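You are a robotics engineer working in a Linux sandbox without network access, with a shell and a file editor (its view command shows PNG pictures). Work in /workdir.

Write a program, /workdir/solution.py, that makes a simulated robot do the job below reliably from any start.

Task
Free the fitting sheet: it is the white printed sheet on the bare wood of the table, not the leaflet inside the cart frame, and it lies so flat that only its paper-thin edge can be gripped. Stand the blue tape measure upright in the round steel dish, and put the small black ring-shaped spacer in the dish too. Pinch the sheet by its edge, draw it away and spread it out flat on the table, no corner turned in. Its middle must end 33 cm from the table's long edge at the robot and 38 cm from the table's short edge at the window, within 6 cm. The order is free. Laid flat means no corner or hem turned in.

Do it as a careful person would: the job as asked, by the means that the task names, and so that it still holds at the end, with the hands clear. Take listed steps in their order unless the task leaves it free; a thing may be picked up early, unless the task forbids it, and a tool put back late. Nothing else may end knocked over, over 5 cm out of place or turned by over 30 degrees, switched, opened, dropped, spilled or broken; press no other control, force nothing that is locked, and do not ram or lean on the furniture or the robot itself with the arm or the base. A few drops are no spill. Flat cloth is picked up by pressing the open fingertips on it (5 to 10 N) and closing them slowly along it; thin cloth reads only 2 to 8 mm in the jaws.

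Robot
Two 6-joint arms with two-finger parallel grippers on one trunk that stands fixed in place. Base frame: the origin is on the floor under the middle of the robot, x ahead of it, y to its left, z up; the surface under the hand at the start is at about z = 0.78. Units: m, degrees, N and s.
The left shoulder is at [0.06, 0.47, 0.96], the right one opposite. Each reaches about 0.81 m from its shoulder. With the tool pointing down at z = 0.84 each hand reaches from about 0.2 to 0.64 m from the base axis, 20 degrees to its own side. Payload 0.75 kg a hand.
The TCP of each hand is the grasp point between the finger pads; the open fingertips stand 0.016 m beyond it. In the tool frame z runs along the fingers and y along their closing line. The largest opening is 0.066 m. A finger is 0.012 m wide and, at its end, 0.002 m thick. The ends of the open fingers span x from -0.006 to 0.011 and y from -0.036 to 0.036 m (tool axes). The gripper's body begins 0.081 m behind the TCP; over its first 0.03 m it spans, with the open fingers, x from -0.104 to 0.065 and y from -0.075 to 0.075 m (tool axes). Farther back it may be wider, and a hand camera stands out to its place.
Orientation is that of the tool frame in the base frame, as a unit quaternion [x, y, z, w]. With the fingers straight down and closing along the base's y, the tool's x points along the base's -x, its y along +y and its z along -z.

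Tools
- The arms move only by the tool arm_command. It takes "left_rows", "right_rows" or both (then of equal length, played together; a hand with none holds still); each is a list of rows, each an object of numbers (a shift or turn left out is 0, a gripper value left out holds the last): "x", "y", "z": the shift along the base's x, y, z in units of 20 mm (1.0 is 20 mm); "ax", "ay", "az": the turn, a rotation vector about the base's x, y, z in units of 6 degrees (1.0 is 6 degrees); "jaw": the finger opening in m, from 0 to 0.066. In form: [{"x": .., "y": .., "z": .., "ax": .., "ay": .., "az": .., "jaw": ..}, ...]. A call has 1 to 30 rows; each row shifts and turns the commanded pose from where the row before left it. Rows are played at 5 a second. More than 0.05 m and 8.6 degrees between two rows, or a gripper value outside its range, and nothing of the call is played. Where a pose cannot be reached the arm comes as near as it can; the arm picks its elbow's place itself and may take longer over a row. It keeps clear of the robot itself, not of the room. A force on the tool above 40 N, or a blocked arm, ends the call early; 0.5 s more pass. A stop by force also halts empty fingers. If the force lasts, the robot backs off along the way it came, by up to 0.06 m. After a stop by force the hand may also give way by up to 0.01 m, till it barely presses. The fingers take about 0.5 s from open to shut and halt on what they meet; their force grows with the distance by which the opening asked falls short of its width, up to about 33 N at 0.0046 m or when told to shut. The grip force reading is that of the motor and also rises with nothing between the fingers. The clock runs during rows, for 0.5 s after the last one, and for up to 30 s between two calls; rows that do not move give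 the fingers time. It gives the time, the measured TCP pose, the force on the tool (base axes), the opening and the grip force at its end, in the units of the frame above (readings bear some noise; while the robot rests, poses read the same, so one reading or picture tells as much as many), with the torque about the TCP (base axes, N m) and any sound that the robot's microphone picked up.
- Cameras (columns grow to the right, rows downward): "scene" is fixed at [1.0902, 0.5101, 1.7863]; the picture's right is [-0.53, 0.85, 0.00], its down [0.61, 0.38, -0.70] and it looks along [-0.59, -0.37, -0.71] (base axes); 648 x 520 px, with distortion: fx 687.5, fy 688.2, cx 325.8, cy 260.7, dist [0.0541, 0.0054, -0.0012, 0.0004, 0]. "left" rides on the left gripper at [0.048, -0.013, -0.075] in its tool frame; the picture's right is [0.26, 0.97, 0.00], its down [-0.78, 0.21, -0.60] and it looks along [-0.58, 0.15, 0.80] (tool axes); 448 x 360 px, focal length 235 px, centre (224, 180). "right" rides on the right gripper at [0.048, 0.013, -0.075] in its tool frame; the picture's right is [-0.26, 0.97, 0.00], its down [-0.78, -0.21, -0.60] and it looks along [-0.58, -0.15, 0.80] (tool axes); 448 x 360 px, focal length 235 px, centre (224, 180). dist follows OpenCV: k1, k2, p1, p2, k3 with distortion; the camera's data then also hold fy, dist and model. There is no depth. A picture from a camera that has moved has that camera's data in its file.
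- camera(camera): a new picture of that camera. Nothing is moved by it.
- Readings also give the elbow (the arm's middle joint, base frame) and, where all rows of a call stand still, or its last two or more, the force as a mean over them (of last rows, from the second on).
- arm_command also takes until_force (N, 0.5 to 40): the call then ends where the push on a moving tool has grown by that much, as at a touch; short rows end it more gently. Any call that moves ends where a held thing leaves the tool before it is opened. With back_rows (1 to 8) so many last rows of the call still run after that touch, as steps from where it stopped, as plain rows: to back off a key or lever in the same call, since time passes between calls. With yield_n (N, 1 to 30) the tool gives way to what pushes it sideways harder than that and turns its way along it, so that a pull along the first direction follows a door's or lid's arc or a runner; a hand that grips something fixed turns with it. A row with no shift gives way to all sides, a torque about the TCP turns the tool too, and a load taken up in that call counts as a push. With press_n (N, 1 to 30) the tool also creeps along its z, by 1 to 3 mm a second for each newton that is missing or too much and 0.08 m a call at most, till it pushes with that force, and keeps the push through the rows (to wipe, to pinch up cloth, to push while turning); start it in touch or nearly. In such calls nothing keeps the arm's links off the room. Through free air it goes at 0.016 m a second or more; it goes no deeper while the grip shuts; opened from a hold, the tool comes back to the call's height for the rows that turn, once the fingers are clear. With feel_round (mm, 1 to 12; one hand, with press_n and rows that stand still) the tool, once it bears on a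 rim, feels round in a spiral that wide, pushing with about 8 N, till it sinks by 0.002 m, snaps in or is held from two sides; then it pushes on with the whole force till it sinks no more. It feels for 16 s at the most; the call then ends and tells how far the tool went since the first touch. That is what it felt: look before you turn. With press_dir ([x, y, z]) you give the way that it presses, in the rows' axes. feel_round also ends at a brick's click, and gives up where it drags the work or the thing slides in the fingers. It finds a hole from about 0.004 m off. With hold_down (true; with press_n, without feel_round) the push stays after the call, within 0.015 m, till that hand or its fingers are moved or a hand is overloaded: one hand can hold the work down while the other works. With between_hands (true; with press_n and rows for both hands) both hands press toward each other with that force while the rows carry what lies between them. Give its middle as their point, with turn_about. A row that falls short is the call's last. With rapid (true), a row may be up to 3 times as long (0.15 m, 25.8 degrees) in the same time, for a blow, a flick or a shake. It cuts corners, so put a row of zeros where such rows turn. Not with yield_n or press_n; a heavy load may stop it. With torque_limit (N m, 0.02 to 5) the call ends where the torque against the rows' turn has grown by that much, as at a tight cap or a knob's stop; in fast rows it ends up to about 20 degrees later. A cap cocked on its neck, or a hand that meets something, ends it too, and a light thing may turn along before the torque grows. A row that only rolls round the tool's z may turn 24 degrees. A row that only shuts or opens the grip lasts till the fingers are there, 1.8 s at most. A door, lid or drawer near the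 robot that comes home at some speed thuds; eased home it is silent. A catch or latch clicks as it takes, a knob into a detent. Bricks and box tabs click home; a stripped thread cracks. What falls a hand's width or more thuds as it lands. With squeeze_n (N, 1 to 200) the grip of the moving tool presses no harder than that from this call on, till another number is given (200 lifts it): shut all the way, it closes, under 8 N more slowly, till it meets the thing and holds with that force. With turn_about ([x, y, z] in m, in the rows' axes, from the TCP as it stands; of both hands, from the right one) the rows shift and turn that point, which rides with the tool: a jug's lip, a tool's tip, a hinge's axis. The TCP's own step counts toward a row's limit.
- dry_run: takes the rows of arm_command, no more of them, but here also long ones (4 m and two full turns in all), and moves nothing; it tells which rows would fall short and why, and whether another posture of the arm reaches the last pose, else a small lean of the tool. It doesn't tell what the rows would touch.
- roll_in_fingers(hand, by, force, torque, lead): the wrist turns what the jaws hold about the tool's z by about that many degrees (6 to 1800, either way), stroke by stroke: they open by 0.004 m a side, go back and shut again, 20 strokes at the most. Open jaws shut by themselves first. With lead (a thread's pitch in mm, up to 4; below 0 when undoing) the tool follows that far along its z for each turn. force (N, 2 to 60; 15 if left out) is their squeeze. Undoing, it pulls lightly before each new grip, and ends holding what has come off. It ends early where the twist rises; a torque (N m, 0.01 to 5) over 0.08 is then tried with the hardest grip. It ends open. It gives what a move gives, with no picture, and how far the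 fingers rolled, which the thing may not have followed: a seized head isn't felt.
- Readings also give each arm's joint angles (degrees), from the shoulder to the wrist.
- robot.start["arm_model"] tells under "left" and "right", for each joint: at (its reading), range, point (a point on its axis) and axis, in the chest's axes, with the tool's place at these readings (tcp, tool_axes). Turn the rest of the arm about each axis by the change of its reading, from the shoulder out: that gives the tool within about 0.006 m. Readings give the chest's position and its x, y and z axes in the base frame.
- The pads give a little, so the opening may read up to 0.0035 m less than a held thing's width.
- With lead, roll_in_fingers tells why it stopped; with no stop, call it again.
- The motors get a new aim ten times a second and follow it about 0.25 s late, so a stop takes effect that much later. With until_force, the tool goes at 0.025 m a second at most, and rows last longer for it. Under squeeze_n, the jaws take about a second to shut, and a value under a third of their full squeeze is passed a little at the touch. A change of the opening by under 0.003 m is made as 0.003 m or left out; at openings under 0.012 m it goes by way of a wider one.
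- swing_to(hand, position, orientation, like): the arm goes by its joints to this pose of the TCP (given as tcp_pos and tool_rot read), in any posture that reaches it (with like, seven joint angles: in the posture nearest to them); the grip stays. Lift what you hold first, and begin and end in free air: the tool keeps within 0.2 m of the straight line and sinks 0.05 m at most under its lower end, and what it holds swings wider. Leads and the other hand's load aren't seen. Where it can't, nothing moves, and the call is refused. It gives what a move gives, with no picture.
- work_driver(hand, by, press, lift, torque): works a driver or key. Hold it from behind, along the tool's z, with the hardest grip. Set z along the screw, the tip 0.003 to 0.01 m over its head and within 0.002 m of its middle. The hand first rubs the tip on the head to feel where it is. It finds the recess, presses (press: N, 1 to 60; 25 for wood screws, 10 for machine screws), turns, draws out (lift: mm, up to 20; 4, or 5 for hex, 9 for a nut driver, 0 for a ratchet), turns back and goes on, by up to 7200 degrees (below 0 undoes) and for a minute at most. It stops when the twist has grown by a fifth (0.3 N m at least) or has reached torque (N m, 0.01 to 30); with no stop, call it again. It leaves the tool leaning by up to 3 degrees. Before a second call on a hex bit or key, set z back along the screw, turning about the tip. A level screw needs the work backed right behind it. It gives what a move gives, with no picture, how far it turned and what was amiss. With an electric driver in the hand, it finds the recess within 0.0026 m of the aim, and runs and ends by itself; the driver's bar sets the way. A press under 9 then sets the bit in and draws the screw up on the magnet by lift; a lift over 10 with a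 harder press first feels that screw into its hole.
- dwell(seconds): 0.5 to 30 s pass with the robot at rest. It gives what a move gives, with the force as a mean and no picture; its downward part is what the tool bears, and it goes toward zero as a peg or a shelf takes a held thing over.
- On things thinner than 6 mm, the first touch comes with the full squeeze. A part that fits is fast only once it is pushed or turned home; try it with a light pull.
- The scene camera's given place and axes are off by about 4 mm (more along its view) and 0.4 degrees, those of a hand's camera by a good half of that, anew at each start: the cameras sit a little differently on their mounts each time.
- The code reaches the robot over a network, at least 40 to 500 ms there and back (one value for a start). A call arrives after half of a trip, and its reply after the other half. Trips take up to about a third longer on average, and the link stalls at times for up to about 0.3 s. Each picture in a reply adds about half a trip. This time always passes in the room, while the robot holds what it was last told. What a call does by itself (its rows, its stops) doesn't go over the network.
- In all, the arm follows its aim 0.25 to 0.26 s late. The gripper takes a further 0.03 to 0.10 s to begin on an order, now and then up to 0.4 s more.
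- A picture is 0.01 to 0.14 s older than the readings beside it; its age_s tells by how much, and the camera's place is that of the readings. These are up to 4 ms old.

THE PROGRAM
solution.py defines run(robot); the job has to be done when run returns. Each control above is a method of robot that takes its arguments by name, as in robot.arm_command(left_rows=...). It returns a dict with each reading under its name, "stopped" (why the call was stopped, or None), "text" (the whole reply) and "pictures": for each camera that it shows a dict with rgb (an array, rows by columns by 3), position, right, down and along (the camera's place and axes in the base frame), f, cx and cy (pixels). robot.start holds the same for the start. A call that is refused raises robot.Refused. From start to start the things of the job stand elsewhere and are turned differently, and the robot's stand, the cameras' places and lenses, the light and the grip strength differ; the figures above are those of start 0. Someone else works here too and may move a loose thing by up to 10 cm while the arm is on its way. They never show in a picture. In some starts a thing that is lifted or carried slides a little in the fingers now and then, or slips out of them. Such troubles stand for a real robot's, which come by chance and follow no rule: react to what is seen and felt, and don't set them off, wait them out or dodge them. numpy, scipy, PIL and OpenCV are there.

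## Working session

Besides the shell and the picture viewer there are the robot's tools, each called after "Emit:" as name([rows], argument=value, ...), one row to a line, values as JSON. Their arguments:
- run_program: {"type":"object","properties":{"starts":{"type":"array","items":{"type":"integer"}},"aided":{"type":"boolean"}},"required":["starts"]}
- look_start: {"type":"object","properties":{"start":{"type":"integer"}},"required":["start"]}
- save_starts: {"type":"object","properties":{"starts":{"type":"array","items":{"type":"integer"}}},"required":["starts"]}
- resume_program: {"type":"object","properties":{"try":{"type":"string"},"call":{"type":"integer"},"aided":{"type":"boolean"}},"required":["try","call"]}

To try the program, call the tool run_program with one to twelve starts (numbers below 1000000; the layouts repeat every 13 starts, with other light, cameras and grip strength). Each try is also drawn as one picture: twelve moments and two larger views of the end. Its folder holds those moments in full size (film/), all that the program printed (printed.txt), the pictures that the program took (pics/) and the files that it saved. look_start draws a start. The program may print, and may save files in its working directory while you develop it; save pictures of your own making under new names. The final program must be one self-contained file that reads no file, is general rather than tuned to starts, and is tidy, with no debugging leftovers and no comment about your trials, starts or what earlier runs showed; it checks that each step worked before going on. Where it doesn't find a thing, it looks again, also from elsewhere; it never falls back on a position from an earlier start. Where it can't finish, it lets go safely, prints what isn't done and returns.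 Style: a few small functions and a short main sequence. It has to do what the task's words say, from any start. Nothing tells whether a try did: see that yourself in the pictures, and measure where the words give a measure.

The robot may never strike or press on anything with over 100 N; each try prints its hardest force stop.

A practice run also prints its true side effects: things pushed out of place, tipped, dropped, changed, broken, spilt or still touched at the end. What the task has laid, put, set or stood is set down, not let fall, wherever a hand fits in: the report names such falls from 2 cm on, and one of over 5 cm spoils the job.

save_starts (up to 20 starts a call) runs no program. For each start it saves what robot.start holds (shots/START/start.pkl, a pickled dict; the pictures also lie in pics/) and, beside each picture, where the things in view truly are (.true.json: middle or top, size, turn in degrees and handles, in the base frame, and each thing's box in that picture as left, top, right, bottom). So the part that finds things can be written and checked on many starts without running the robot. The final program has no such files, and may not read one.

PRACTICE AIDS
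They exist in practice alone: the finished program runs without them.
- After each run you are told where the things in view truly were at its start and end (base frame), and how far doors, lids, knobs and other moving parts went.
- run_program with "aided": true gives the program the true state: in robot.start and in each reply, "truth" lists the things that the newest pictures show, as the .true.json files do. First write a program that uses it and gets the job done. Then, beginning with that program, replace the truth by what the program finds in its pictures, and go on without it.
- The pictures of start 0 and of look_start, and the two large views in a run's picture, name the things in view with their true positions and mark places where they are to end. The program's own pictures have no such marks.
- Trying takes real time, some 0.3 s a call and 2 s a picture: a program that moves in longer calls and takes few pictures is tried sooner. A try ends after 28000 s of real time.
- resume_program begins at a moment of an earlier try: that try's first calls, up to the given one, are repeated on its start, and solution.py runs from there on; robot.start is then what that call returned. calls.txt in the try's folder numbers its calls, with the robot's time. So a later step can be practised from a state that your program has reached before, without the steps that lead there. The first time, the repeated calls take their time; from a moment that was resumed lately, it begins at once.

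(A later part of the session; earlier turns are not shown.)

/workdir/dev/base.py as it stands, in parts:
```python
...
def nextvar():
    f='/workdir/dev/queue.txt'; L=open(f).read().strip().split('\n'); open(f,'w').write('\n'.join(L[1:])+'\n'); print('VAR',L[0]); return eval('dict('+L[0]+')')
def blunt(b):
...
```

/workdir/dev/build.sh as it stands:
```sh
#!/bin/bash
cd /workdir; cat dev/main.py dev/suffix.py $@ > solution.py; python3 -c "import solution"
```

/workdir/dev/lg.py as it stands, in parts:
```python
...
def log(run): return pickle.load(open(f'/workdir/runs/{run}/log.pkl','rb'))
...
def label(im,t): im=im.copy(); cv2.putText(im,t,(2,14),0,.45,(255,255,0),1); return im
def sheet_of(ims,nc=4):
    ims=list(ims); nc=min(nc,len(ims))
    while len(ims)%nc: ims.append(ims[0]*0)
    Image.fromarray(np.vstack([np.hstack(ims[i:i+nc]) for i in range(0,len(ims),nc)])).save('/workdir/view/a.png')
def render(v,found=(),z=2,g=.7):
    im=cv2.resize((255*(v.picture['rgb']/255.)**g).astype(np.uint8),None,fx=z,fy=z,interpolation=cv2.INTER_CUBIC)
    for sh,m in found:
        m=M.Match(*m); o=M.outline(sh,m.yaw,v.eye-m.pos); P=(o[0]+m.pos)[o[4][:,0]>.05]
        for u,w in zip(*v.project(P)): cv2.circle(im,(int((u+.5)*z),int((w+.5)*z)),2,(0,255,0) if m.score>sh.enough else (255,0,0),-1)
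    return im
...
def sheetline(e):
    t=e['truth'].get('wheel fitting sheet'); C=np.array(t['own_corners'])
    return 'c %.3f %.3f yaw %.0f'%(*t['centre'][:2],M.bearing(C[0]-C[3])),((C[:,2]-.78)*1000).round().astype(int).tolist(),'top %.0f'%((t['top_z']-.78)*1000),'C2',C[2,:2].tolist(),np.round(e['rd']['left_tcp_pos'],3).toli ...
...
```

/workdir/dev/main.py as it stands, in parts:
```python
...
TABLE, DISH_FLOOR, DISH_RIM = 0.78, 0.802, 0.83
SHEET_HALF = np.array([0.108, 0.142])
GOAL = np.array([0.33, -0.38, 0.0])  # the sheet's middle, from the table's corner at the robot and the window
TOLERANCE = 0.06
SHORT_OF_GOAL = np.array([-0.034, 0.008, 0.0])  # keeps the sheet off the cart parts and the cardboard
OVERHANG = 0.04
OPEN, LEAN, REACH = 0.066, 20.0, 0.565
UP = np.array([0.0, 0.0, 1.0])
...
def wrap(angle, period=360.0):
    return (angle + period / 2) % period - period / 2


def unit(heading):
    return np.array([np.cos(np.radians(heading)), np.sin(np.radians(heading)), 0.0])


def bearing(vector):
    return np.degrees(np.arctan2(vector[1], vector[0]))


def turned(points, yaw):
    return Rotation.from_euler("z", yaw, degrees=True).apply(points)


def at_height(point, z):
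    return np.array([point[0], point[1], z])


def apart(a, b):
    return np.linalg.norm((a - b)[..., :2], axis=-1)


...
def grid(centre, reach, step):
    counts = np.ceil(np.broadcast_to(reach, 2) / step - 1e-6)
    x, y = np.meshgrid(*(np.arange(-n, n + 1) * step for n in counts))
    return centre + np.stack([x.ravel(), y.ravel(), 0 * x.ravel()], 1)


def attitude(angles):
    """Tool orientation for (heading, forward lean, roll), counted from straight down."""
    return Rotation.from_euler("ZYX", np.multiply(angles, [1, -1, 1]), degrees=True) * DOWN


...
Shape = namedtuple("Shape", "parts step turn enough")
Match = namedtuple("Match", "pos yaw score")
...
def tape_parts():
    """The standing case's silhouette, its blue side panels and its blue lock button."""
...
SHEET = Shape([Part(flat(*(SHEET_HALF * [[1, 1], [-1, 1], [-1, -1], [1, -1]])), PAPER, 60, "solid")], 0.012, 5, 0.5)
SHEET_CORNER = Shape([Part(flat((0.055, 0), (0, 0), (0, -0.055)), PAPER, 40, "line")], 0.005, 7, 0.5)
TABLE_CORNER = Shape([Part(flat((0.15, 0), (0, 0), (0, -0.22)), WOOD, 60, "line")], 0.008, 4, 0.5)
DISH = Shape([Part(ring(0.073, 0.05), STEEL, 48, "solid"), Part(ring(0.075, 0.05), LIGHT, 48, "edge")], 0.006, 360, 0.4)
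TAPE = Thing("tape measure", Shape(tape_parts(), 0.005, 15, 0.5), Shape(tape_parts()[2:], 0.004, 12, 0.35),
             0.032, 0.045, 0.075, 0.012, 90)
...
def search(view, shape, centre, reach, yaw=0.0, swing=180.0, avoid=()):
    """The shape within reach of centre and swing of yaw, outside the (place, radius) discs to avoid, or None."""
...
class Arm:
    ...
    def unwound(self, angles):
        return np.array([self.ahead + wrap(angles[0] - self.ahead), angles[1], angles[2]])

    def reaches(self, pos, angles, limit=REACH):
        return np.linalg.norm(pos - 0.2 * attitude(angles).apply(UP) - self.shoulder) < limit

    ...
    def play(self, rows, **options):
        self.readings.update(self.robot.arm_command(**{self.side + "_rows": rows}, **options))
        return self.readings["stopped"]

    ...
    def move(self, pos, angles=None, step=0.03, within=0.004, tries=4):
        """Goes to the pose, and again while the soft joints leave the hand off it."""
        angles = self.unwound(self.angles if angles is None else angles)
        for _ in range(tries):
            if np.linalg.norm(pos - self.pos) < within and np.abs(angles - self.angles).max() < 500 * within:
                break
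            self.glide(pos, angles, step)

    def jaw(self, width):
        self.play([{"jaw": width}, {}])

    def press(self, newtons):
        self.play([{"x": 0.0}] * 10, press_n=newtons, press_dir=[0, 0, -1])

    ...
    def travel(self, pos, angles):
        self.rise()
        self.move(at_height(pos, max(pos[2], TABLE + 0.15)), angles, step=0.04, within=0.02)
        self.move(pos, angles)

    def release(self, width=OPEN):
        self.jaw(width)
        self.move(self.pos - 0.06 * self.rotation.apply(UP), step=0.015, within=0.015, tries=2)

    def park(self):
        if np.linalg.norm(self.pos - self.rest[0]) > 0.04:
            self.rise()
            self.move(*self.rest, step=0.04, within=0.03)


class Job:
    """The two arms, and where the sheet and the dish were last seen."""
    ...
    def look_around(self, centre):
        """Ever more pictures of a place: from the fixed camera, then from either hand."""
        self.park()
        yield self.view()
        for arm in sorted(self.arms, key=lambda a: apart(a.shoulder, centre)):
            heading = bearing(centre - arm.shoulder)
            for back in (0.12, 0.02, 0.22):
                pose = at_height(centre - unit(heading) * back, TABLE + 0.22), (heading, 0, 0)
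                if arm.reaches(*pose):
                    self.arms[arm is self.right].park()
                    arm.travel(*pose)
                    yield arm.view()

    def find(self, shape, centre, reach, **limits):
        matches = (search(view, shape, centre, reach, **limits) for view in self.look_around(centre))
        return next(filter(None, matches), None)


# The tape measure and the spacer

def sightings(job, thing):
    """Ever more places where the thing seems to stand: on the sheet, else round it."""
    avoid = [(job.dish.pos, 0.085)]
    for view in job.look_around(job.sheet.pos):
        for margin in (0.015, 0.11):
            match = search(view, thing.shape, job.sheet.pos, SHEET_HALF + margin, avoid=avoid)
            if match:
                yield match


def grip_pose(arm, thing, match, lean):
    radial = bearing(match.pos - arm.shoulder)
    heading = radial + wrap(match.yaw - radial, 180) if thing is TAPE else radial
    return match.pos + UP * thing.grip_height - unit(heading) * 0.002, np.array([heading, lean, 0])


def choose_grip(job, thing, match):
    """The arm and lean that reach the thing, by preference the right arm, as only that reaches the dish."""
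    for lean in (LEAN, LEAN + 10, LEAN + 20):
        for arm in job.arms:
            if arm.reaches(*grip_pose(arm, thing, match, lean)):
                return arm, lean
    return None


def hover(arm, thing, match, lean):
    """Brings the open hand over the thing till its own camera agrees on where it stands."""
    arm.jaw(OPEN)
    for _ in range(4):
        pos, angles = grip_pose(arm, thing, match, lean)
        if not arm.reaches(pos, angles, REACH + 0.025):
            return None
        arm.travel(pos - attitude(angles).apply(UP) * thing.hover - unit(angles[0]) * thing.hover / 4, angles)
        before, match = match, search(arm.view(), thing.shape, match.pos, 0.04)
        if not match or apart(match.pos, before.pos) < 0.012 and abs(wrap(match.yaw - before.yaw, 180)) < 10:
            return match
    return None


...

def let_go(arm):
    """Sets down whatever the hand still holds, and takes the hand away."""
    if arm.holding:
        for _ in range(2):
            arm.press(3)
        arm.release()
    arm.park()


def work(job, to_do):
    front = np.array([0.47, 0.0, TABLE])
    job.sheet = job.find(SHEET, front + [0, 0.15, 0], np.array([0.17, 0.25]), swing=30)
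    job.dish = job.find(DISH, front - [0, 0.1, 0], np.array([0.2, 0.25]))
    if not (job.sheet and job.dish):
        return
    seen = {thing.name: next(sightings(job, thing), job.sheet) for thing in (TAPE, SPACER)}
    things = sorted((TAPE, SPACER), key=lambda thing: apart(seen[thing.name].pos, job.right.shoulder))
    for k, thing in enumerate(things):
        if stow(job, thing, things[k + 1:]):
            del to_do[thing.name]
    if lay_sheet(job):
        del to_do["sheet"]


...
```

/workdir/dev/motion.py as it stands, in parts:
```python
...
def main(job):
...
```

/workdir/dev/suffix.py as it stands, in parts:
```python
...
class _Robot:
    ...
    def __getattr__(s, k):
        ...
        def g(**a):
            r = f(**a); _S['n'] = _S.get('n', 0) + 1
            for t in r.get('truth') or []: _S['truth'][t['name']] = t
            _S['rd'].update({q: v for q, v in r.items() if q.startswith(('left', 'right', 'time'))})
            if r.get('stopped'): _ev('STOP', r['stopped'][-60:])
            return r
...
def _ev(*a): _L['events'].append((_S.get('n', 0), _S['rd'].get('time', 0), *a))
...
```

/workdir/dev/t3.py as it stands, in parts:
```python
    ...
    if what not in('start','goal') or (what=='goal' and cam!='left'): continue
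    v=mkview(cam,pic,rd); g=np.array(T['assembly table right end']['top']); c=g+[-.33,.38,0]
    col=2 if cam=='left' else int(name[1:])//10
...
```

View /workdir/view/a.png

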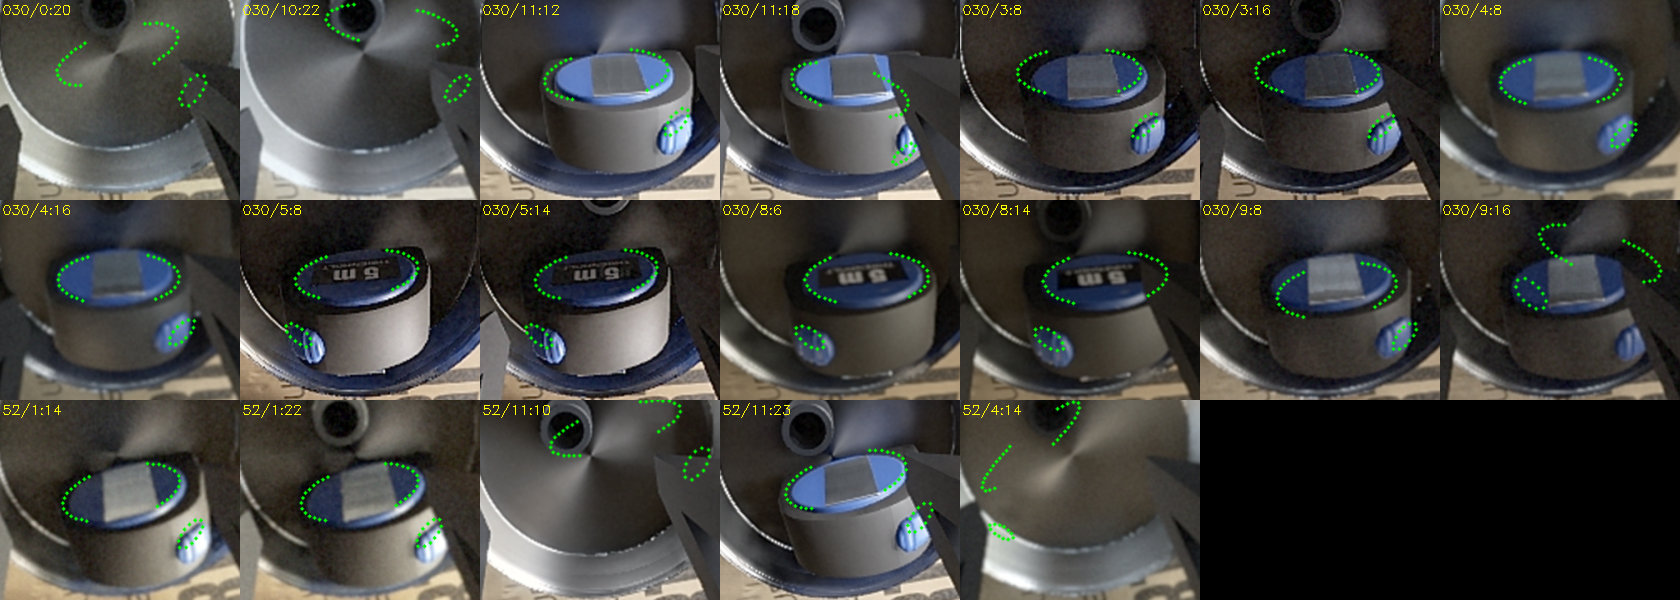

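```bash
cd /workdir; python3 - <<'E'
s=open('dev/main.py').read()
a=s.index("# The tape measure and the spacer"); b=s.index("def let_go(arm)")
new='''# The tape measure and the spacer

def sightings(job, thing):
    """Ever more places where the thing seems to stand: on the sheet, else round it."""
    for view in job.look_around(job.sheet.pos):
        for margin in (0.015, 0.11):
            match = search(view, thing.shape, job.sheet.pos, SHEET_HALF + margin, avoid=[(job.dish.pos, 0.085)])
            if match:
                yield match


def grip_pose(arm, thing, match, lean):
    radial = bearing(match.pos - arm.shoulder)
    heading = radial + wrap(match.yaw - radial, 180) if thing is TAPE else radial
    return match.pos + UP * thing.grip_height - unit(heading) * 0.002, np.array([heading, lean, 0])


def choose_grip(job, thing, match):
    """An arm and a lean that reach the thing; by preference the right arm, as only that one reaches the dish."""
    grips = [(job.right, 20), (job.right, 30), (job.left, 20), (job.left, 30), (job.left, 40), (job.right, 40)]
    return next(((arm, lean) for arm, lean in grips if arm.reaches(*grip_pose(arm, thing, match, lean))), None)


def hover(arm, thing, match, lean):
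    """Brings the open hand over the thing till its own camera agrees on where it stands."""
    arm.jaw(OPEN)
    for _ in range(4):
        pos, angles = grip_pose(arm, thing, match, lean)
        if not arm.reaches(pos, angles, REACH + 0.03):
            return None
        arm.travel(pos - attitude(angles).apply(UP) * thing.hover - unit(angles[0]) * thing.hover / 4, angles)
        before, match = match, search(arm.view(), thing.shape, match.pos, 0.04)
        if not match or apart(match.pos, before.pos) < 0.012 and abs(wrap(match.yaw - before.yaw, 180)) < 10:
            return match
    return None


def grasp(arm, thing, match, lean):
    pos, angles = grip_pose(arm, thing, match, lean)
    back = -attitude(angles).apply(UP)
    arm.move(pos + back * thing.hover * 0.7, angles, within=0.003)
    arm.move(pos + back * 0.012, angles, step=0.012, tries=2)
    arm.move(pos, angles, step=0.008, within=0.003, tries=2)
    arm.jaw(0.0)
    return arm.holding and abs(arm.width - thing.width) < 0.008


def carry(arm, pos, angles):
    """Moves in short legs, and tells whether the thing is still in the fingers."""
    start, end = np.r_[arm.pos, arm.angles], np.r_[pos, arm.unwound(angles)]
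    legs = int(np.ceil(max(apart(start, end) / 0.06, abs(end[3] - start[3]) / 45, 1)))
    for pose in np.linspace(start, end, legs + 1)[1:]:
        arm.move(pose[:3], pose[3:], step=0.02, within=0.006, tries=3)
        if not arm.holding:
            return False
    return True


def set_down(arm, pos, angles):
    arm.move(at_height(pos, arm.pos[2]), angles, within=0.003)
    arm.move(pos + UP * 0.012, angles, step=0.01, within=0.003, tries=3)
    arm.press(3)


def pass_on(job, arm, thing, lean, others, drift):
    """Stands the held thing on a free spot of the sheet near the right arm; drift is this hand's own offset."""
    def merit(spot):
        room = min([0.075] + [apart(spot, other) for other in others])
        return arm.reaches(*pose_at(spot)) + room - 0.1 * apart(spot, job.right.shoulder)

    def pose_at(spot):
        return grip_pose(arm, thing, Match(spot + drift, bearing(spot - job.right.shoulder), 0), lean)

    pos, angles = pose_at(max(grid(job.sheet.pos, SHEET_HALF - 0.045, 0.01), key=merit))
    way = np.linspace(arm.pos, pos, 20)
    lift = UP * (0.04 if any(apart(way, other).min() < 0.07 for other in others) else 0.022)
    if carry(arm, arm.pos + lift, arm.angles) and carry(arm, pos + lift, angles):
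        set_down(arm, pos, angles)


def place_in_dish(dish, thing):
    return at_height(dish.pos + unit(0) * thing.dish_offset, DISH_FLOOR)


def put_in_dish(job, thing, lean):
    """Takes the thing in the right hand over the rim, looks at the dish from close by and sets it down."""
    arm, angles = job.right, (thing.dish_heading, lean, 0)
    high = DISH_RIM + 0.018 + thing.grip_height
    if not carry(arm, at_height(arm.pos, high), arm.angles):
        return False
    for _ in range(3):
        if not carry(arm, at_height(job.dish.pos - unit(thing.dish_heading) * 0.035, high), angles):
            return False
        before, job.dish = job.dish, search(job.view(), DISH, job.dish.pos, 0.12) or job.dish
        if apart(job.dish.pos, before.pos) < 0.015:
            break
    dish = search(arm.view(thing), DISH, job.dish.pos, 0.018) or job.dish
    set_down(arm, place_in_dish(dish, thing) + UP * thing.grip_height, angles)
    return arm.holding


def seen_in_dish(job, thing):
    arm = job.right
    arm.jaw(OPEN)
    for heading, back in ((0, 0.025), (25, 0.005)):
        arm.travel(at_height(job.dish.pos - unit(heading) * back, TABLE + 0.155), (heading, 0, 0))
        view = arm.view()
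        dish = search(view, DISH, job.dish.pos, 0.04)
        if dish and search(view, thing.shape_in_dish, place_in_dish(dish, thing), 0.016, thing.dish_heading, 24):
            return True
    return False


def approach(job, thing):
    """Brings a hand over the thing: the arm, its lean, the place that it sees and the place first seen."""
    for sighting in sightings(job, thing):
        grip = choose_grip(job, thing, sighting)
        if grip:
            arm, lean = grip
            job.other(arm).park()
            match = hover(arm, thing, sighting, lean)
            if match:
                return arm, lean, match, sighting
    return None


def stow(job, thing, waiting):
    """Brings the thing into the dish, starting anew after every mishap; tells whether it is off the table."""
    for _ in range(8):
        job.dish = job.find(DISH, job.dish.pos, 0.12) or job.dish
        others = [match.pos for match in (next(sightings(job, other), None) for other in waiting) if match]
        found = approach(job, thing)
        if not found:
            return True
        arm, lean, match, sighting = found
        held, placed = grasp(arm, thing, match, lean), False
        if held and arm is job.right and lean <= 30:
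            placed = put_in_dish(job, thing, lean)
        elif held:
            pass_on(job, arm, thing, lean, others, np.clip(match.pos - sighting.pos, -0.025, 0.025))
        arm.release(thing.width + 0.022)
        if placed and seen_in_dish(job, thing):
            return True
    return False


# The sheet

def near_corner(sheet):
    """The sheet's corner towards the robot and the window."""
    return sheet.pos + turned([-SHEET_HALF[0], SHEET_HALF[1], 0], sheet.yaw)


def find_table_corner(job):
    """The table's corner at the robot and the window, measured from the sheet's corner within one picture."""
    corner = near_corner(job.sheet)
    job.left.jaw(OPEN)
    for along, height in ((0.13, 0.21), (0.17, 0.27), (0.09, 0.27)):
        job.left.travel(corner + [0.05, along, height], (0, -20, 0))
        view = job.left.view()
        paper = search(view, SHEET_CORNER, corner, 0.06, job.sheet.yaw, 14)
        table = search(view, TABLE_CORNER, corner + [0, 0.24, 0], np.array([0.1, 0.16]), 0, 16)
        if paper and table:
            return corner + turned(table.pos - paper.pos, -table.yaw)
    return None


def slide_sheet(arm, sheet, way, edge):
    """Slides the sheet along x under the shut fingertips."""
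    spot = sheet.pos - unit(sheet.yaw) * (SHEET_HALF[0] - 0.055)
    spot[0] = max(spot[0], edge + 0.03 - min(way, 0))
    arm.jaw(0.0)
    arm.travel(spot + UP * 0.035, (-90, 0, 0))
    arm.press(5)
    end = arm.pos[0] + way
    for _ in range(4):
        rest = np.clip(end - arm.pos[0], -0.16, 0.16)
        if abs(rest) < 0.004:
            break
        count = int(abs(rest) / 0.006) + 1
        arm.play([{"x": float(rest / count / 0.02)}] * count + [{"x": 0.0}], press_n=5)
    arm.move(at_height(arm.pos, TABLE + 0.06), within=0.01, tries=2)


P = dict(rel=28, side=0.003, depth=0.019, gap=0.0, roll=32, rises=(0.01, 0.018, 0.012, 0.004), height=0.048, low=0.04, open=0.045, yaw=4)


def pinch_corner(arm, sheet):
    """Scoops the overhanging corner up with the lower finger and shuts the hand on the sheet's two faces."""
    angles, opening = np.array([sheet.yaw + P["rel"], 0, -P["roll"]]), 0.06
    tool = attitude(angles)

    def place(gap, depth):
        lower_tip = corner.pos + turned([P["side"], gap, 0], angles[0]) + tool.apply(UP) * depth
        return lower_tip - tool.apply([0, opening / 2, 0.016])

    corner = Match(near_corner(sheet) + UP * 0.001, sheet.yaw, 0)
    arm.jaw(opening)
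    arm.travel(place(0.014, -0.022), angles)
    for gap, depth in ((0.014, -0.012), (0.012, P["depth"]), (P["gap"], P["depth"])):
        corner = search(arm.view(), SHEET_CORNER, corner.pos, 0.035, corner.yaw, 14)
        if not corner:
            return False
        arm.move(place(gap, depth), angles, step=0.008, within=0.0015)
    arm.view()
    for width, rise in zip((0.045, 0.028, 0.014, 0.0), P["rises"]):
        widths = np.linspace(arm.width, width, max(int((arm.width - width) / 0.0035), 1) + 1)[1:]
        if arm.play([{"jaw": float(w), "z": rise / len(widths) / 0.02} for w in widths] + [{}]):
            arm.jaw(width)
        arm.view()
    return arm.width > 0.0005


def draw_sheet(job, aim):
    """Leads the pinched sheet to the aim, low over the table, steering by the fixed camera."""
    arm, sheet = job.left, job.sheet
    angles, height = arm.angles, TABLE + P["height"]
    arm.move(at_height(arm.pos, height), angles, step=0.008, tries=2)
    for share in (0.1, 0.25, 0.33, 0.5, 1.0):
        sheet = search(job.view(), SHEET, sheet.pos, 0.06, sheet.yaw, 20) or sheet
        turn = np.clip(P["yaw"] - sheet.yaw, -8, 8)
        centre = arm.pos + turned(sheet.pos - arm.pos, turn)
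        shift = (aim - centre) * [share, 0.7, 0]
        angles[0] += turn
        arm.move(at_height(arm.pos + shift, height), angles, step=0.012, within=0.005, tries=2)
        sheet = Match(at_height(centre + shift, TABLE), sheet.yaw + turn, 0)
        if arm.width < 0.0005:
            break
    arm.move(at_height(arm.pos, TABLE + P["low"]), angles, step=0.005, within=0.003, tries=2)
    job.view()
    job.sheet = sheet


def let_sheet_go(job):
    """Opens the hand slowly and draws it off the corner."""
    arm = job.left
    arm.play([{"jaw": float(w)} for w in np.linspace(0.012, P["open"], 8)] + [{}])
    job.view()
    arm.move(arm.pos + 0.035 * unit(arm.angles[0] + 90) + 0.015 * UP, step=0.006, within=0.008, tries=2)
    job.view()


def lies_flat(job):
    """Whether all four corners show where those of the spread sheet belong."""
    view, sheet = job.view(), job.sheet
    corners = [(sheet.pos + turned([*SHEET_HALF * signs, 0], sheet.yaw), sheet.yaw + 90 * k)
               for k, signs in enumerate(([-1, 1], [-1, -1], [1, -1], [1, 1]))]
    return all([search(view, SHEET_CORNER, pos, 0.005, yaw, 0) for pos, yaw in corners])


def lay_sheet(job):
    job.sheet = job.find(SHEET, job.sheet.pos, 0.12, swing=40)
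    corner = find_table_corner(job) if job.sheet else None
    if corner is None:
        return False
    arm, goal, drawn = job.left, corner + GOAL, False
    for _ in range(10):
        job.sheet = job.find(SHEET, job.sheet.pos, 0.2, swing=45)
        if not job.sheet:
            return False
        if drawn and apart(job.sheet.pos, goal) < TOLERANCE - 0.01:
            return lies_flat(job)
        way = corner[0] - OVERHANG - near_corner(job.sheet)[0]
        if abs(way) > 0.01:
            slide_sheet(arm, job.sheet, way + 0.005, corner[0])
            continue
        drawn = pinch_corner(arm, job.sheet)
        if drawn:
            draw_sheet(job, goal + SHORT_OF_GOAL)
        let_sheet_go(job)
    return False


'''
s=s[:a]+new+s[b:]
s=s.replace('''    for k, thing in enumerate(things):
        if stow(job, thing, things[k + 1:]):
            del to_do[thing.name]
    if lay_sheet(job):
''','''    cleared = all([stow(job, thing, things[k + 1:]) for k, thing in enumerate(things)])
    for thing in things:
        if seen_in_dish(job, thing):
            del to_do[thing.name]
    if cleared and lay_sheet(job):
''')
s=s.replace("Shape(tape_parts()[2:], 0.004, 12, 0.35)","Shape(tape_parts()[2:6], 0.004, 12, 0.6)")
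s=s.replace("OPEN, LEAN, REACH = 0.066, 20.0, 0.565","OPEN, REACH = 0.066, 0.565")
s=s.replace("self.arms[arm is self.right].park()","self.other(arm).park()")
s=s.replace('''    def park(self):
        for arm in self.arms:''','''    def other(self, arm):
        return self.left if arm is self.right else self.right

    def park(self):
        for arm in self.arms:''')
s=s.replace("SHORT_OF_GOAL = np.array([-0.034, 0.008, 0.0])","SHORT_OF_GOAL = np.array([-0.03, 0.012, 0.0])")
open('dev/main.py','w').write(s)
s=open('dev/suffix.py').read()
s=s.replace("_ev('STOP', r['stopped'][-60:])","_ev('STOP', r['stopped'][:150], *[r[q] for q in r if q.endswith(('contact_force','torque','tcp_pos')) and q.split('_')[0]+'_rows' in a])")
open('dev/suffix.py','w').write(s)
E
cat > dev/st.py <<'E'


def _nextvar():
    f='/workdir/dev/queue.txt'; L=open(f).read().strip().split('\n'); open(f,'w').write('\n'.join(L[1:])+'\n'); print('VAR',L[0]); return eval('dict('+L[0]+')')
def _test(robot):
    job=Job(robot); job.left.readings.update(robot.dwell(seconds=.5)); P.update(_nextvar()); arm=job.left
    job.sheet=job.find(SHEET,np.array([.38,.14,.78]),.1,swing=20)
    T=_S['truth']; bias=at_height(job.sheet.pos-T['wheel fitting sheet']['centre'],0); goal=np.array(T['assembly table right end']['top'])+bias
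    way=.28+bias[0]-P.get('over',.04)-near_corner(job.sheet)[0]
    if abs(way)>.008:
        slide_sheet(arm,job.sheet,way+.005,.28+bias[0]); job.sheet=job.find(SHEET,job.sheet.pos,.1,swing=20)
    if pinch_corner(arm,job.sheet): draw_sheet(job,goal+SHORT_OF_GOAL)
    let_sheet_go(job); job.park(); job.view()
E
cat > dev/sl.py <<'E'
import sys; sys.path.insert(0,'/workdir/dev')
from lg import *
ims=[]
for r in sys.argv[1:]:
    L=log(r); print(r)
    for i,e in enumerate(L['views']):
        if e['by'] in ('pinch_corner','draw_sheet','let_sheet_go','_test','lies_flat'):
            t=e['truth']['wheel fitting sheet']; C=np.array(t['own_corners']); n=L['views'][i+1]['by'] if i+1<len(L['views']) else ''
            print('|%s%d %.0f,%.0f y%.0f z%s t%.0f'%(e['by'][0],i,*np.array(t['centre'][:2])*1000,M.bearing(C[0]-C[3]),'/'.join('%.0f'%z for z in (C[1:3,2]-.78)*1000),(t['top_z']-.78)*1000),end=' ')
    print()
    I=[i for i,e in enumerate(L['views']) if e['by']=='pinch_corner']
    for i in I[-5:]: ims.append(label(cv2.resize(render(view(L['views'][i]),g=.55)[100:480,300:780],(320,253),interpolation=cv2.INTER_AREA),r[4:]+' %d'%i))
sheet_of(ims,5)
E
dev/build.sh
```

```text
(no output)
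```

Emit:
run_program(starts=[1,3,4,8,11,2], aided=true)

```text
start 1: the program ran to its end; ended at 204 s after 180 calls; force stops 0; side effects: none; picture: runs/061_start1/film.png
truly, at the start (base frame, m): tape measure middle [0.402, 0.086, 0.814], turned -147.0 degrees; parts dish top [0.38, -0.14, 0.802], turned 90.0 degrees; wheel spacer middle [0.484, 0.159, 0.791], turned -96.0 degrees; wheel fitting sheet middle [0.415, 0.135, 0.78], its own corners [[0.533, 0.001, 0.78], [0.513, 0.284, 0.78], [0.297, 0.269, 0.78], [0.317, -0.014, 0.78]], 100% lying open; assembly table right end top [0.61, 0.14, 0.78], turned 90.0 degrees; steel parts dish middle [0.38, -0.14, 0.809], turned 90.0 degrees; lock nut middle [0.512, -0.218, 0.849], turned 90.0 degrees
truly, at the end (base frame, m): tape measure middle [0.399, -0.148, 0.836], turned -93.0 degrees; wheel fitting sheet middle [0.587, 0.144, 0.78], its own corners [[0.704, 0.009, 0.78], [0.686, 0.292, 0.78], [0.471, 0.279, 0.78], [0.489, -0.005, 0.78]], 100% lying open; assembly table right end top [0.61, 0.14, 0.78], turned 90.0 degrees; steel parts dish middle [0.38, -0.14, 0.809], turned 90.0 degrees; lock nut middle [0.512, -0.218, 0.849], turned 90.0 degrees
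hov+ gra+ set put+ see+ sto+ hov+ gra+ set pas hov+ gra+ set put+ see+ sto+ see+ see+ fin+ sli pin+ dra lie+ stops 0

start 3: the program ran to its end; ended at 215 s after 176 calls; force stops 0; side effects: none; picture: runs/061_start3/film.png
truly, at the start (base frame, m): tape measure middle [0.367, 0.205, 0.814], turned 169.0 degrees; parts dish top [0.38, -0.19, 0.802], turned 90.0 degrees; wheel spacer middle [0.479, 0.034, 0.791], turned 86.0 degrees; wheel fitting sheet middle [0.415, 0.085, 0.78], its own corners [[0.533, -0.049, 0.78], [0.513, 0.234, 0.78], [0.297, 0.219, 0.78], [0.317, -0.064, 0.78]], 100% lying open; assembly table right end top [0.61, 0.09, 0.78], turned 90.0 degrees; steel parts dish middle [0.38, -0.19, 0.809], turned 90.0 degrees; lock nut middle [0.513, -0.268, 0.849], turned 90.0 degrees; tow handle middle [0.762, 0.35, 0.793], turned 90.0 degrees
truly, at the end (base frame, m): tape measure middle [0.391, -0.189, 0.836], turned 89.0 degrees; parts dish top [0.38, -0.19, 0.802], turned 90.0 degrees; wheel spacer middle [0.347, -0.189, 0.813], turned 17.0 degrees; wheel fitting sheet middle [0.588, 0.116, 0.782], its own corners [[0.699, -0.023, 0.78], [0.693, 0.261, 0.781], [0.482, 0.251, 0.809], [0.483, -0.028, 0.781]], 100% lying open; assembly table right end top [0.61, 0.09, 0.78], turned 90.0 degrees; steel parts dish middle [0.38, -0.19, 0.809], turned 90.0 degrees; lock nut middle [0.513, -0.268, 0.849], turned 90.0 degrees
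Not done: the sheet is not seen flat at its place.
hov+ gra+ set put+ see+ sto+ hov+ gra+ set pas hov+ gra+ set put+ see+ sto+ see+ see+ fin+ sli pin+ dra lie- stops 0

start 4: the program ran to its end; ended at 364 s after 269 calls; force stops 1, the hardest at 40 N; side effects: none; picture: runs/061_start4/film.png
truly, at the start (base frame, m): tape measure middle [0.485, 0.204, 0.814], turned 78.0 degrees; parts dish top [0.38, -0.09, 0.802], turned 90.0 degrees; wheel spacer middle [0.473, 0.061, 0.791], turned 145.0 degrees; wheel fitting sheet middle [0.415, 0.185, 0.78], its own corners [[0.533, 0.051, 0.78], [0.513, 0.334, 0.78], [0.297, 0.319, 0.78], [0.317, 0.036, 0.78]], 100% lying open; assembly table right end top [0.61, 0.19, 0.78], turned 90.0 degrees; steel parts dish middle [0.38, -0.09, 0.809], turned 90.0 degrees; lock nut middle [0.512, -0.168, 0.849], turned 90.0 degrees
truly, at the end (base frame, m): tape measure middle [0.395, -0.089, 0.836], turned 89.0 degrees; parts dish top [0.38, -0.09, 0.802], turned 90.0 degrees; wheel spacer middle [0.352, -0.092, 0.813], turned 76.0 degrees; wheel fitting sheet middle [0.586, 0.201, 0.78], its own corners [[0.705, 0.068, 0.78], [0.682, 0.352, 0.78], [0.467, 0.334, 0.78], [0.49, 0.051, 0.78]], 100% lying open; assembly table right end top [0.61, 0.19, 0.78], turned 90.0 degrees; steel parts dish middle [0.38, -0.09, 0.809], turned 90.0 degrees; lock nut middle [0.512, -0.168, 0.849], turned 90.0 degrees
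hov+ gra+ set pas hov+ gra+ set put+ see+ sto+ hov+ gra+ set pas hov+ gra+ set put+ see+ sto+ see+ see+ fin+ sli pin- pin- pin+ dra lie+ stops 1

start 8: the program ran to its end; ended at 255 s after 172 calls; force stops 0; side effects: none; picture: runs/061_start8/film.png
truly, at the start (base frame, m): tape measure middle [0.332, 0.044, 0.814], turned -81.0 degrees; parts dish top [0.38, -0.19, 0.802], turned 90.0 degrees; wheel spacer middle [0.429, 0.102, 0.791], turned 131.0 degrees; wheel fitting sheet middle [0.415, 0.085, 0.78], its own corners [[0.533, -0.049, 0.78], [0.513, 0.234, 0.78], [0.297, 0.219, 0.78], [0.317, -0.064, 0.78]], 100% lying open; assembly table right end top [0.61, 0.09, 0.78], turned 90.0 degrees; steel parts dish middle [0.38, -0.19, 0.809], turned 90.0 degrees; lock nut middle [0.512, -0.268, 0.849], turned 90.0 degrees
truly, at the end (base frame, m): tape measure middle [0.393, -0.192, 0.836], turned -92.0 degrees; parts dish top [0.38, -0.19, 0.802], turned 90.0 degrees; wheel spacer middle [0.345, -0.194, 0.813], turned 47.0 degrees; wheel fitting sheet middle [0.585, 0.106, 0.78], its own corners [[0.704, -0.027, 0.78], [0.682, 0.256, 0.78], [0.467, 0.239, 0.783], [0.489, -0.044, 0.78]], 100% lying open; assembly table right end top [0.61, 0.09, 0.78], turned 90.0 degrees; steel parts dish middle [0.38, -0.19, 0.809], turned 90.0 degrees; lock nut middle [0.512, -0.268, 0.849], turned 90.0 degrees
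hov+ gra+ set put+ see+ sto+ hov+ gra+ set pas hov+ gra+ set put+ see+ sto+ see+ see+ fin+ sli pin+ dra lie+ stops 0

start 11: the program ran to its end; ended at 246 s after 204 calls; force stops 3, the hardest at 40 N; side effects: none; picture: runs/061_start11/film.png
truly, at the start (base frame, m): tape measure middle [0.435, 0.221, 0.814], turned 177.0 degrees; parts dish top [0.38, -0.14, 0.802], turned 90.0 degrees; wheel spacer middle [0.332, 0.072, 0.791], turned 63.0 degrees; wheel fitting sheet middle [0.415, 0.135, 0.78], its own corners [[0.533, 0.001, 0.78], [0.513, 0.284, 0.78], [0.297, 0.269, 0.78], [0.317, -0.014, 0.78]], 100% lying open; assembly table right end top [0.61, 0.14, 0.78], turned 90.0 degrees; steel parts dish middle [0.38, -0.14, 0.809], turned 90.0 degrees; lock nut middle [0.513, -0.218, 0.849], turned 90.0 degrees
truly, at the end (base frame, m): tape measure middle [0.398, -0.146, 0.836], turned 90.0 degrees; parts dish top [0.38, -0.14, 0.802], turned 90.0 degrees; assembly table right end top [0.61, 0.14, 0.78], turned 90.0 degrees; steel parts dish middle [0.38, -0.14, 0.809], turned 90.0 degrees; lock nut middle [0.513, -0.218, 0.849], turned 90.0 degrees
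Not done: the sheet is not seen flat at its place.
hov+ gra+ set put+ see+ sto+ hov+ gra+ set pas hov+ gra+ put- hov+ gra+ set put+ see+ sto+ see+ see+ fin+ sli stops 4

start 2: the program ran to its end; ended at 279 s after 218 calls; force stops 0; side effects: none; picture: runs/061_start2/film.png
truly, at the start (base frame, m): tape measure middle [0.375, 0.137, 0.814], turned -13.0 degrees; parts dish top [0.38, -0.14, 0.802], turned 90.0 degrees; wheel spacer middle [0.517, 0.082, 0.791], turned 149.0 degrees; wheel fitting sheet middle [0.415, 0.135, 0.78], its own corners [[0.533, 0.001, 0.78], [0.513, 0.284, 0.78], [0.297, 0.269, 0.78], [0.317, -0.014, 0.78]], 100% lying open; assembly table right end top [0.61, 0.14, 0.78], turned 90.0 degrees; steel parts dish middle [0.38, -0.14, 0.809], turned 90.0 degrees; lock nut middle [0.512, -0.218, 0.849], turned 90.0 degrees
truly, at the end (base frame, m): tape measure middle [0.392, -0.147, 0.836], turned -85.0 degrees; wheel spacer middle [0.344, -0.147, 0.813], turned 74.0 degrees; wheel fitting sheet middle [0.585, 0.136, 0.78], its own corners [[0.69, -0.007, 0.78], [0.695, 0.276, 0.78], [0.479, 0.28, 0.78], [0.474, -0.004, 0.78]], 100% lying open; assembly table right end top [0.61, 0.14, 0.78], turned 90.0 degrees; steel parts dish middle [0.38, -0.14, 0.809], turned 90.0 degrees; lock nut middle [0.512, -0.218, 0.849], turned 90.0 degrees
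hov+ gra+ set pas hov+ gra+ set put+ see+ sto+ hov+ gra+ set pas hov+ gra+ set put+ see+ sto+ see+ see+ fin+ sli pin+ dra lie+ stops 0
```

```bash
cd /workdir; python3 dev/sl.py 061_start{1,3,4,8,2}; tail -22 runs/061_start11/events.txt | cut -c1-300; grep -B3 -A1 STOP runs/061_start4/events.txt | cut -c1-300
```

```text
061_start1
|p26 359,137 y3 z0/-1 t0 |p27 359,137 y3 z0/-1 t0 |p28 359,137 y3 z0/-1 t0 |p29 359,137 y3 z0/0 t0 |p30 362,133 y3 z0/5 t5 |p31 363,132 y4 z0/26 t26 |p32 363,132 y4 z0/40 t40 |p33 362,133 y4 z2/47 t47 |d34 362,133 y4 z2/47 t47 |d35 374,137 y-3 z8/47 t47 |d36 422,139 y-3 z19/45 t45 |d37 490,154 y7 z16/44 t44 |d38 538,153 y6 z12/45 t45 |d39 587,144 y4 z42/38 t42 |l40 587,144 y4 z0/0 t0 |l41 587,144 y4 z0/0 t0 |l43 587,144 y4 z0/0 t0 
061_start3
|p26 363,86 y5 z0/-1 t0 |p27 363,86 y5 z0/-1 t0 |p28 363,86 y5 z0/-1 t0 |p29 364,86 y5 z0/0 t0 |p30 366,83 y5 z0/3 t3 |p31 367,81 y6 z0/25 t25 |p32 368,80 y6 z0/40 t40 |p33 367,83 y6 z3/48 t48 |d34 367,83 y6 z3/48 t48 |d35 376,92 y-1 z5/50 t50 |d36 407,91 y-11 z24/48 t48 |d37 479,112 y-3 z25/47 t47 |d38 529,119 y-1 z26/47 t47 |d39 586,117 y2 z66/42 t66 |l40 588,116 y1 z1/29 t29 |l41 588,116 y1 z1/29 t29 |l43 588,116 y1 z1/29 t29 
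061_start4
|p32 352,165 y0 z0/-1 t0 |p33 352,165 y0 z0/-1 t0 |p34 352,165 y0 z0/-1 t0 |p35 353,163 y1 z0/1 t1 |p36 353,163 y1 z0/12 t12 |p37 354,163 y1 z0/28 t28 |p38 354,163 y1 z0/-1 t0 |p39 354,163 y1 z0/-1 t0 |l40 354,163 y1 z0/-1 t0 |l41 354,163 y1 z0/-1 t0 |p43 354,163 y1 z0/-1 t0 |p44 354,163 y1 z0/-1 t0 |p45 354,163 y1 z0/-1 t0 |p46 354,163 y1 z0/0 t0 |p47 354,163 y1 z0/11 t11 |p48 355,163 y0 z0/18 t18 |p49 355,162 y0 z0/-1 t0 |p50 355,162 y0 z0/-1 t0 |l51 355,162 y0 z0/-1 t0 |l52 355,162 y0 z0/-1 t0 |p54 355,162 y0 z0/-1 t0 |p55 355,162 y0 z0/-1 t0 |p56 355,162 y0 z0/-1 t0 |p57 355,162 y0 z0/4 t4 |p58 355,162 y0 z0/12 t12 |p59 355,162 y0 z0/30 t30 |p60 356,162 y0 z0/37 t37 |p61 355,162 y0 z0/48 t48 |d62 355,162 y0 z0/48 t48 |d63 364,176 y-8 z5/45 t45 |d64 416,186 y-6 z13/43 t43 |d65 488,209 y5 z12/42 t42 |d66 540,216 y8 z9/42 t42 |d67 586,203 y6 z23/34 t34 |l68 586,201 y5 z0/0 t0 |l69 586,201 y5 z0/0 t0 |l71 586,201 y5 z0/0 t0 
061_start8
|p26 349,84 y-0 z0/-2 t0 |p27 349,84 y-0 z0/-2 t0 |p28 349,84 y-0 z0/-2 t0 |p29 349,84 y-0 z0/-1 t0 |p30 352,80 y0 z0/2 t2 |p31 354,77 y1 z0/24 t24 |p32 354,76 y1 z0/40 t40 |p33 353,78 y1 z3/47 t47 |d34 353,78 y1 z3/48 t48 |d35 365,87 y-6 z13/51 t51 |d36 424,97 y-1 z22/45 t45 |d37 479,103 y0 z23/46 t46 |d38 538,105 y5 z31/44 t44 |d39 589,111 y2 z15/38 t52 |l40 585,106 y5 z0/26 t26 |l41 585,106 y5 z0/3 t3 |l43 585,106 y5 z0/3 t3 
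061_start2
|p31 349,138 y-0 z0/-2 t0 |p32 349,138 y-0 z0/-2 t0 |p33 349,138 y-0 z0/-2 t0 |p34 349,138 y-0 z0/-2 t0 |p35 351,134 y1 z0/9 t9 |p36 353,131 y1 z0/27 t27 |p37 354,129 y2 z1/43 t43 |p38 353,131 y1 z4/48 t48 |d39 353,129 y1 z8/42 t42 |d40 383,153 y6 z9/39 t39 |d41 429,148 y3 z9/40 t40 |d42 475,150 y1 z10/41 t41 |d43 535,154 y6 z9/39 t39 |d44 578,152 y3 z70/34 t70 |l45 585,136 y-1 z0/0 t0 |l46 585,136 y-1 z0/0 t0 |l48 585,136 y-1 z0/0 t0 
161 190 see 25 DISH [0.378, -0.129] 0 0.65 
161 190 see 25 spacer@dish [0.356, -0.133] 0 0.86 
161 190 <seen_in_dish True
161 190 >seen_in_dish tape measure
163 191 see 26 DISH [0.378, -0.129] 0 0.64 
163 191 see 26 tape measure@dish [0.395, -0.137] 88 0.89 
163 191 <seen_in_dish True
165 194 see 27 SHEET [0.332, 0.078] -45 0.46 NO
168 197 see 28 SHEET [0.321, 0.078] -36 0.68 
168 197 >find_table_corner
172 202 see 29 SHEET_CORNER [0.358, 0.237] -37 0.71 
172 202 see 29 TABLE_CORNER [0.234, 0.503] 9 0.84 
172 202 <find_table_corner [0.238, 0.539, 0.78]
174 205 see 30 SHEET [0.325, 0.084] -50 0.57 
174 205 >slide_sheet left
185 225 <slide_sheet None [0.271, 0.12, 0.841] 0.0
188 228 see 31 SHEET [0.115, 0.186] 3 0.31 NO
191 231 see 32 SHEET [0.365, 0.19] 10 0.47 NO
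194 234 see 33 SHEET [0.293, -0.095] 8 0.29 NO
197 238 see 34 SHEET [0.379, 0.204] 13 0.39 NO
200 241 see 35 SHEET [0.387, 0.08] 1 0.36 NO
203 244 see 36 SHEET [0.143, -0.066] -4 0.4 NO
95 127 <grasp True [0.483, 0.184, 0.824] 0.0325
95 127 >pass_on left tape measure
103 137 >set_down left
106 141 STOP stopped in row 2 (left hand): the force on the tool passed its limit at 40 N (the readings are from after the stop); the commanded pose is now the mea [0.3513, 0.0597, 0.8532] [-1.5, 2.1, 0.3] [0.02, 0.3, -0.03]
107 144 <set_down None [0.353, 0.058, 0.852] 0.0316
```

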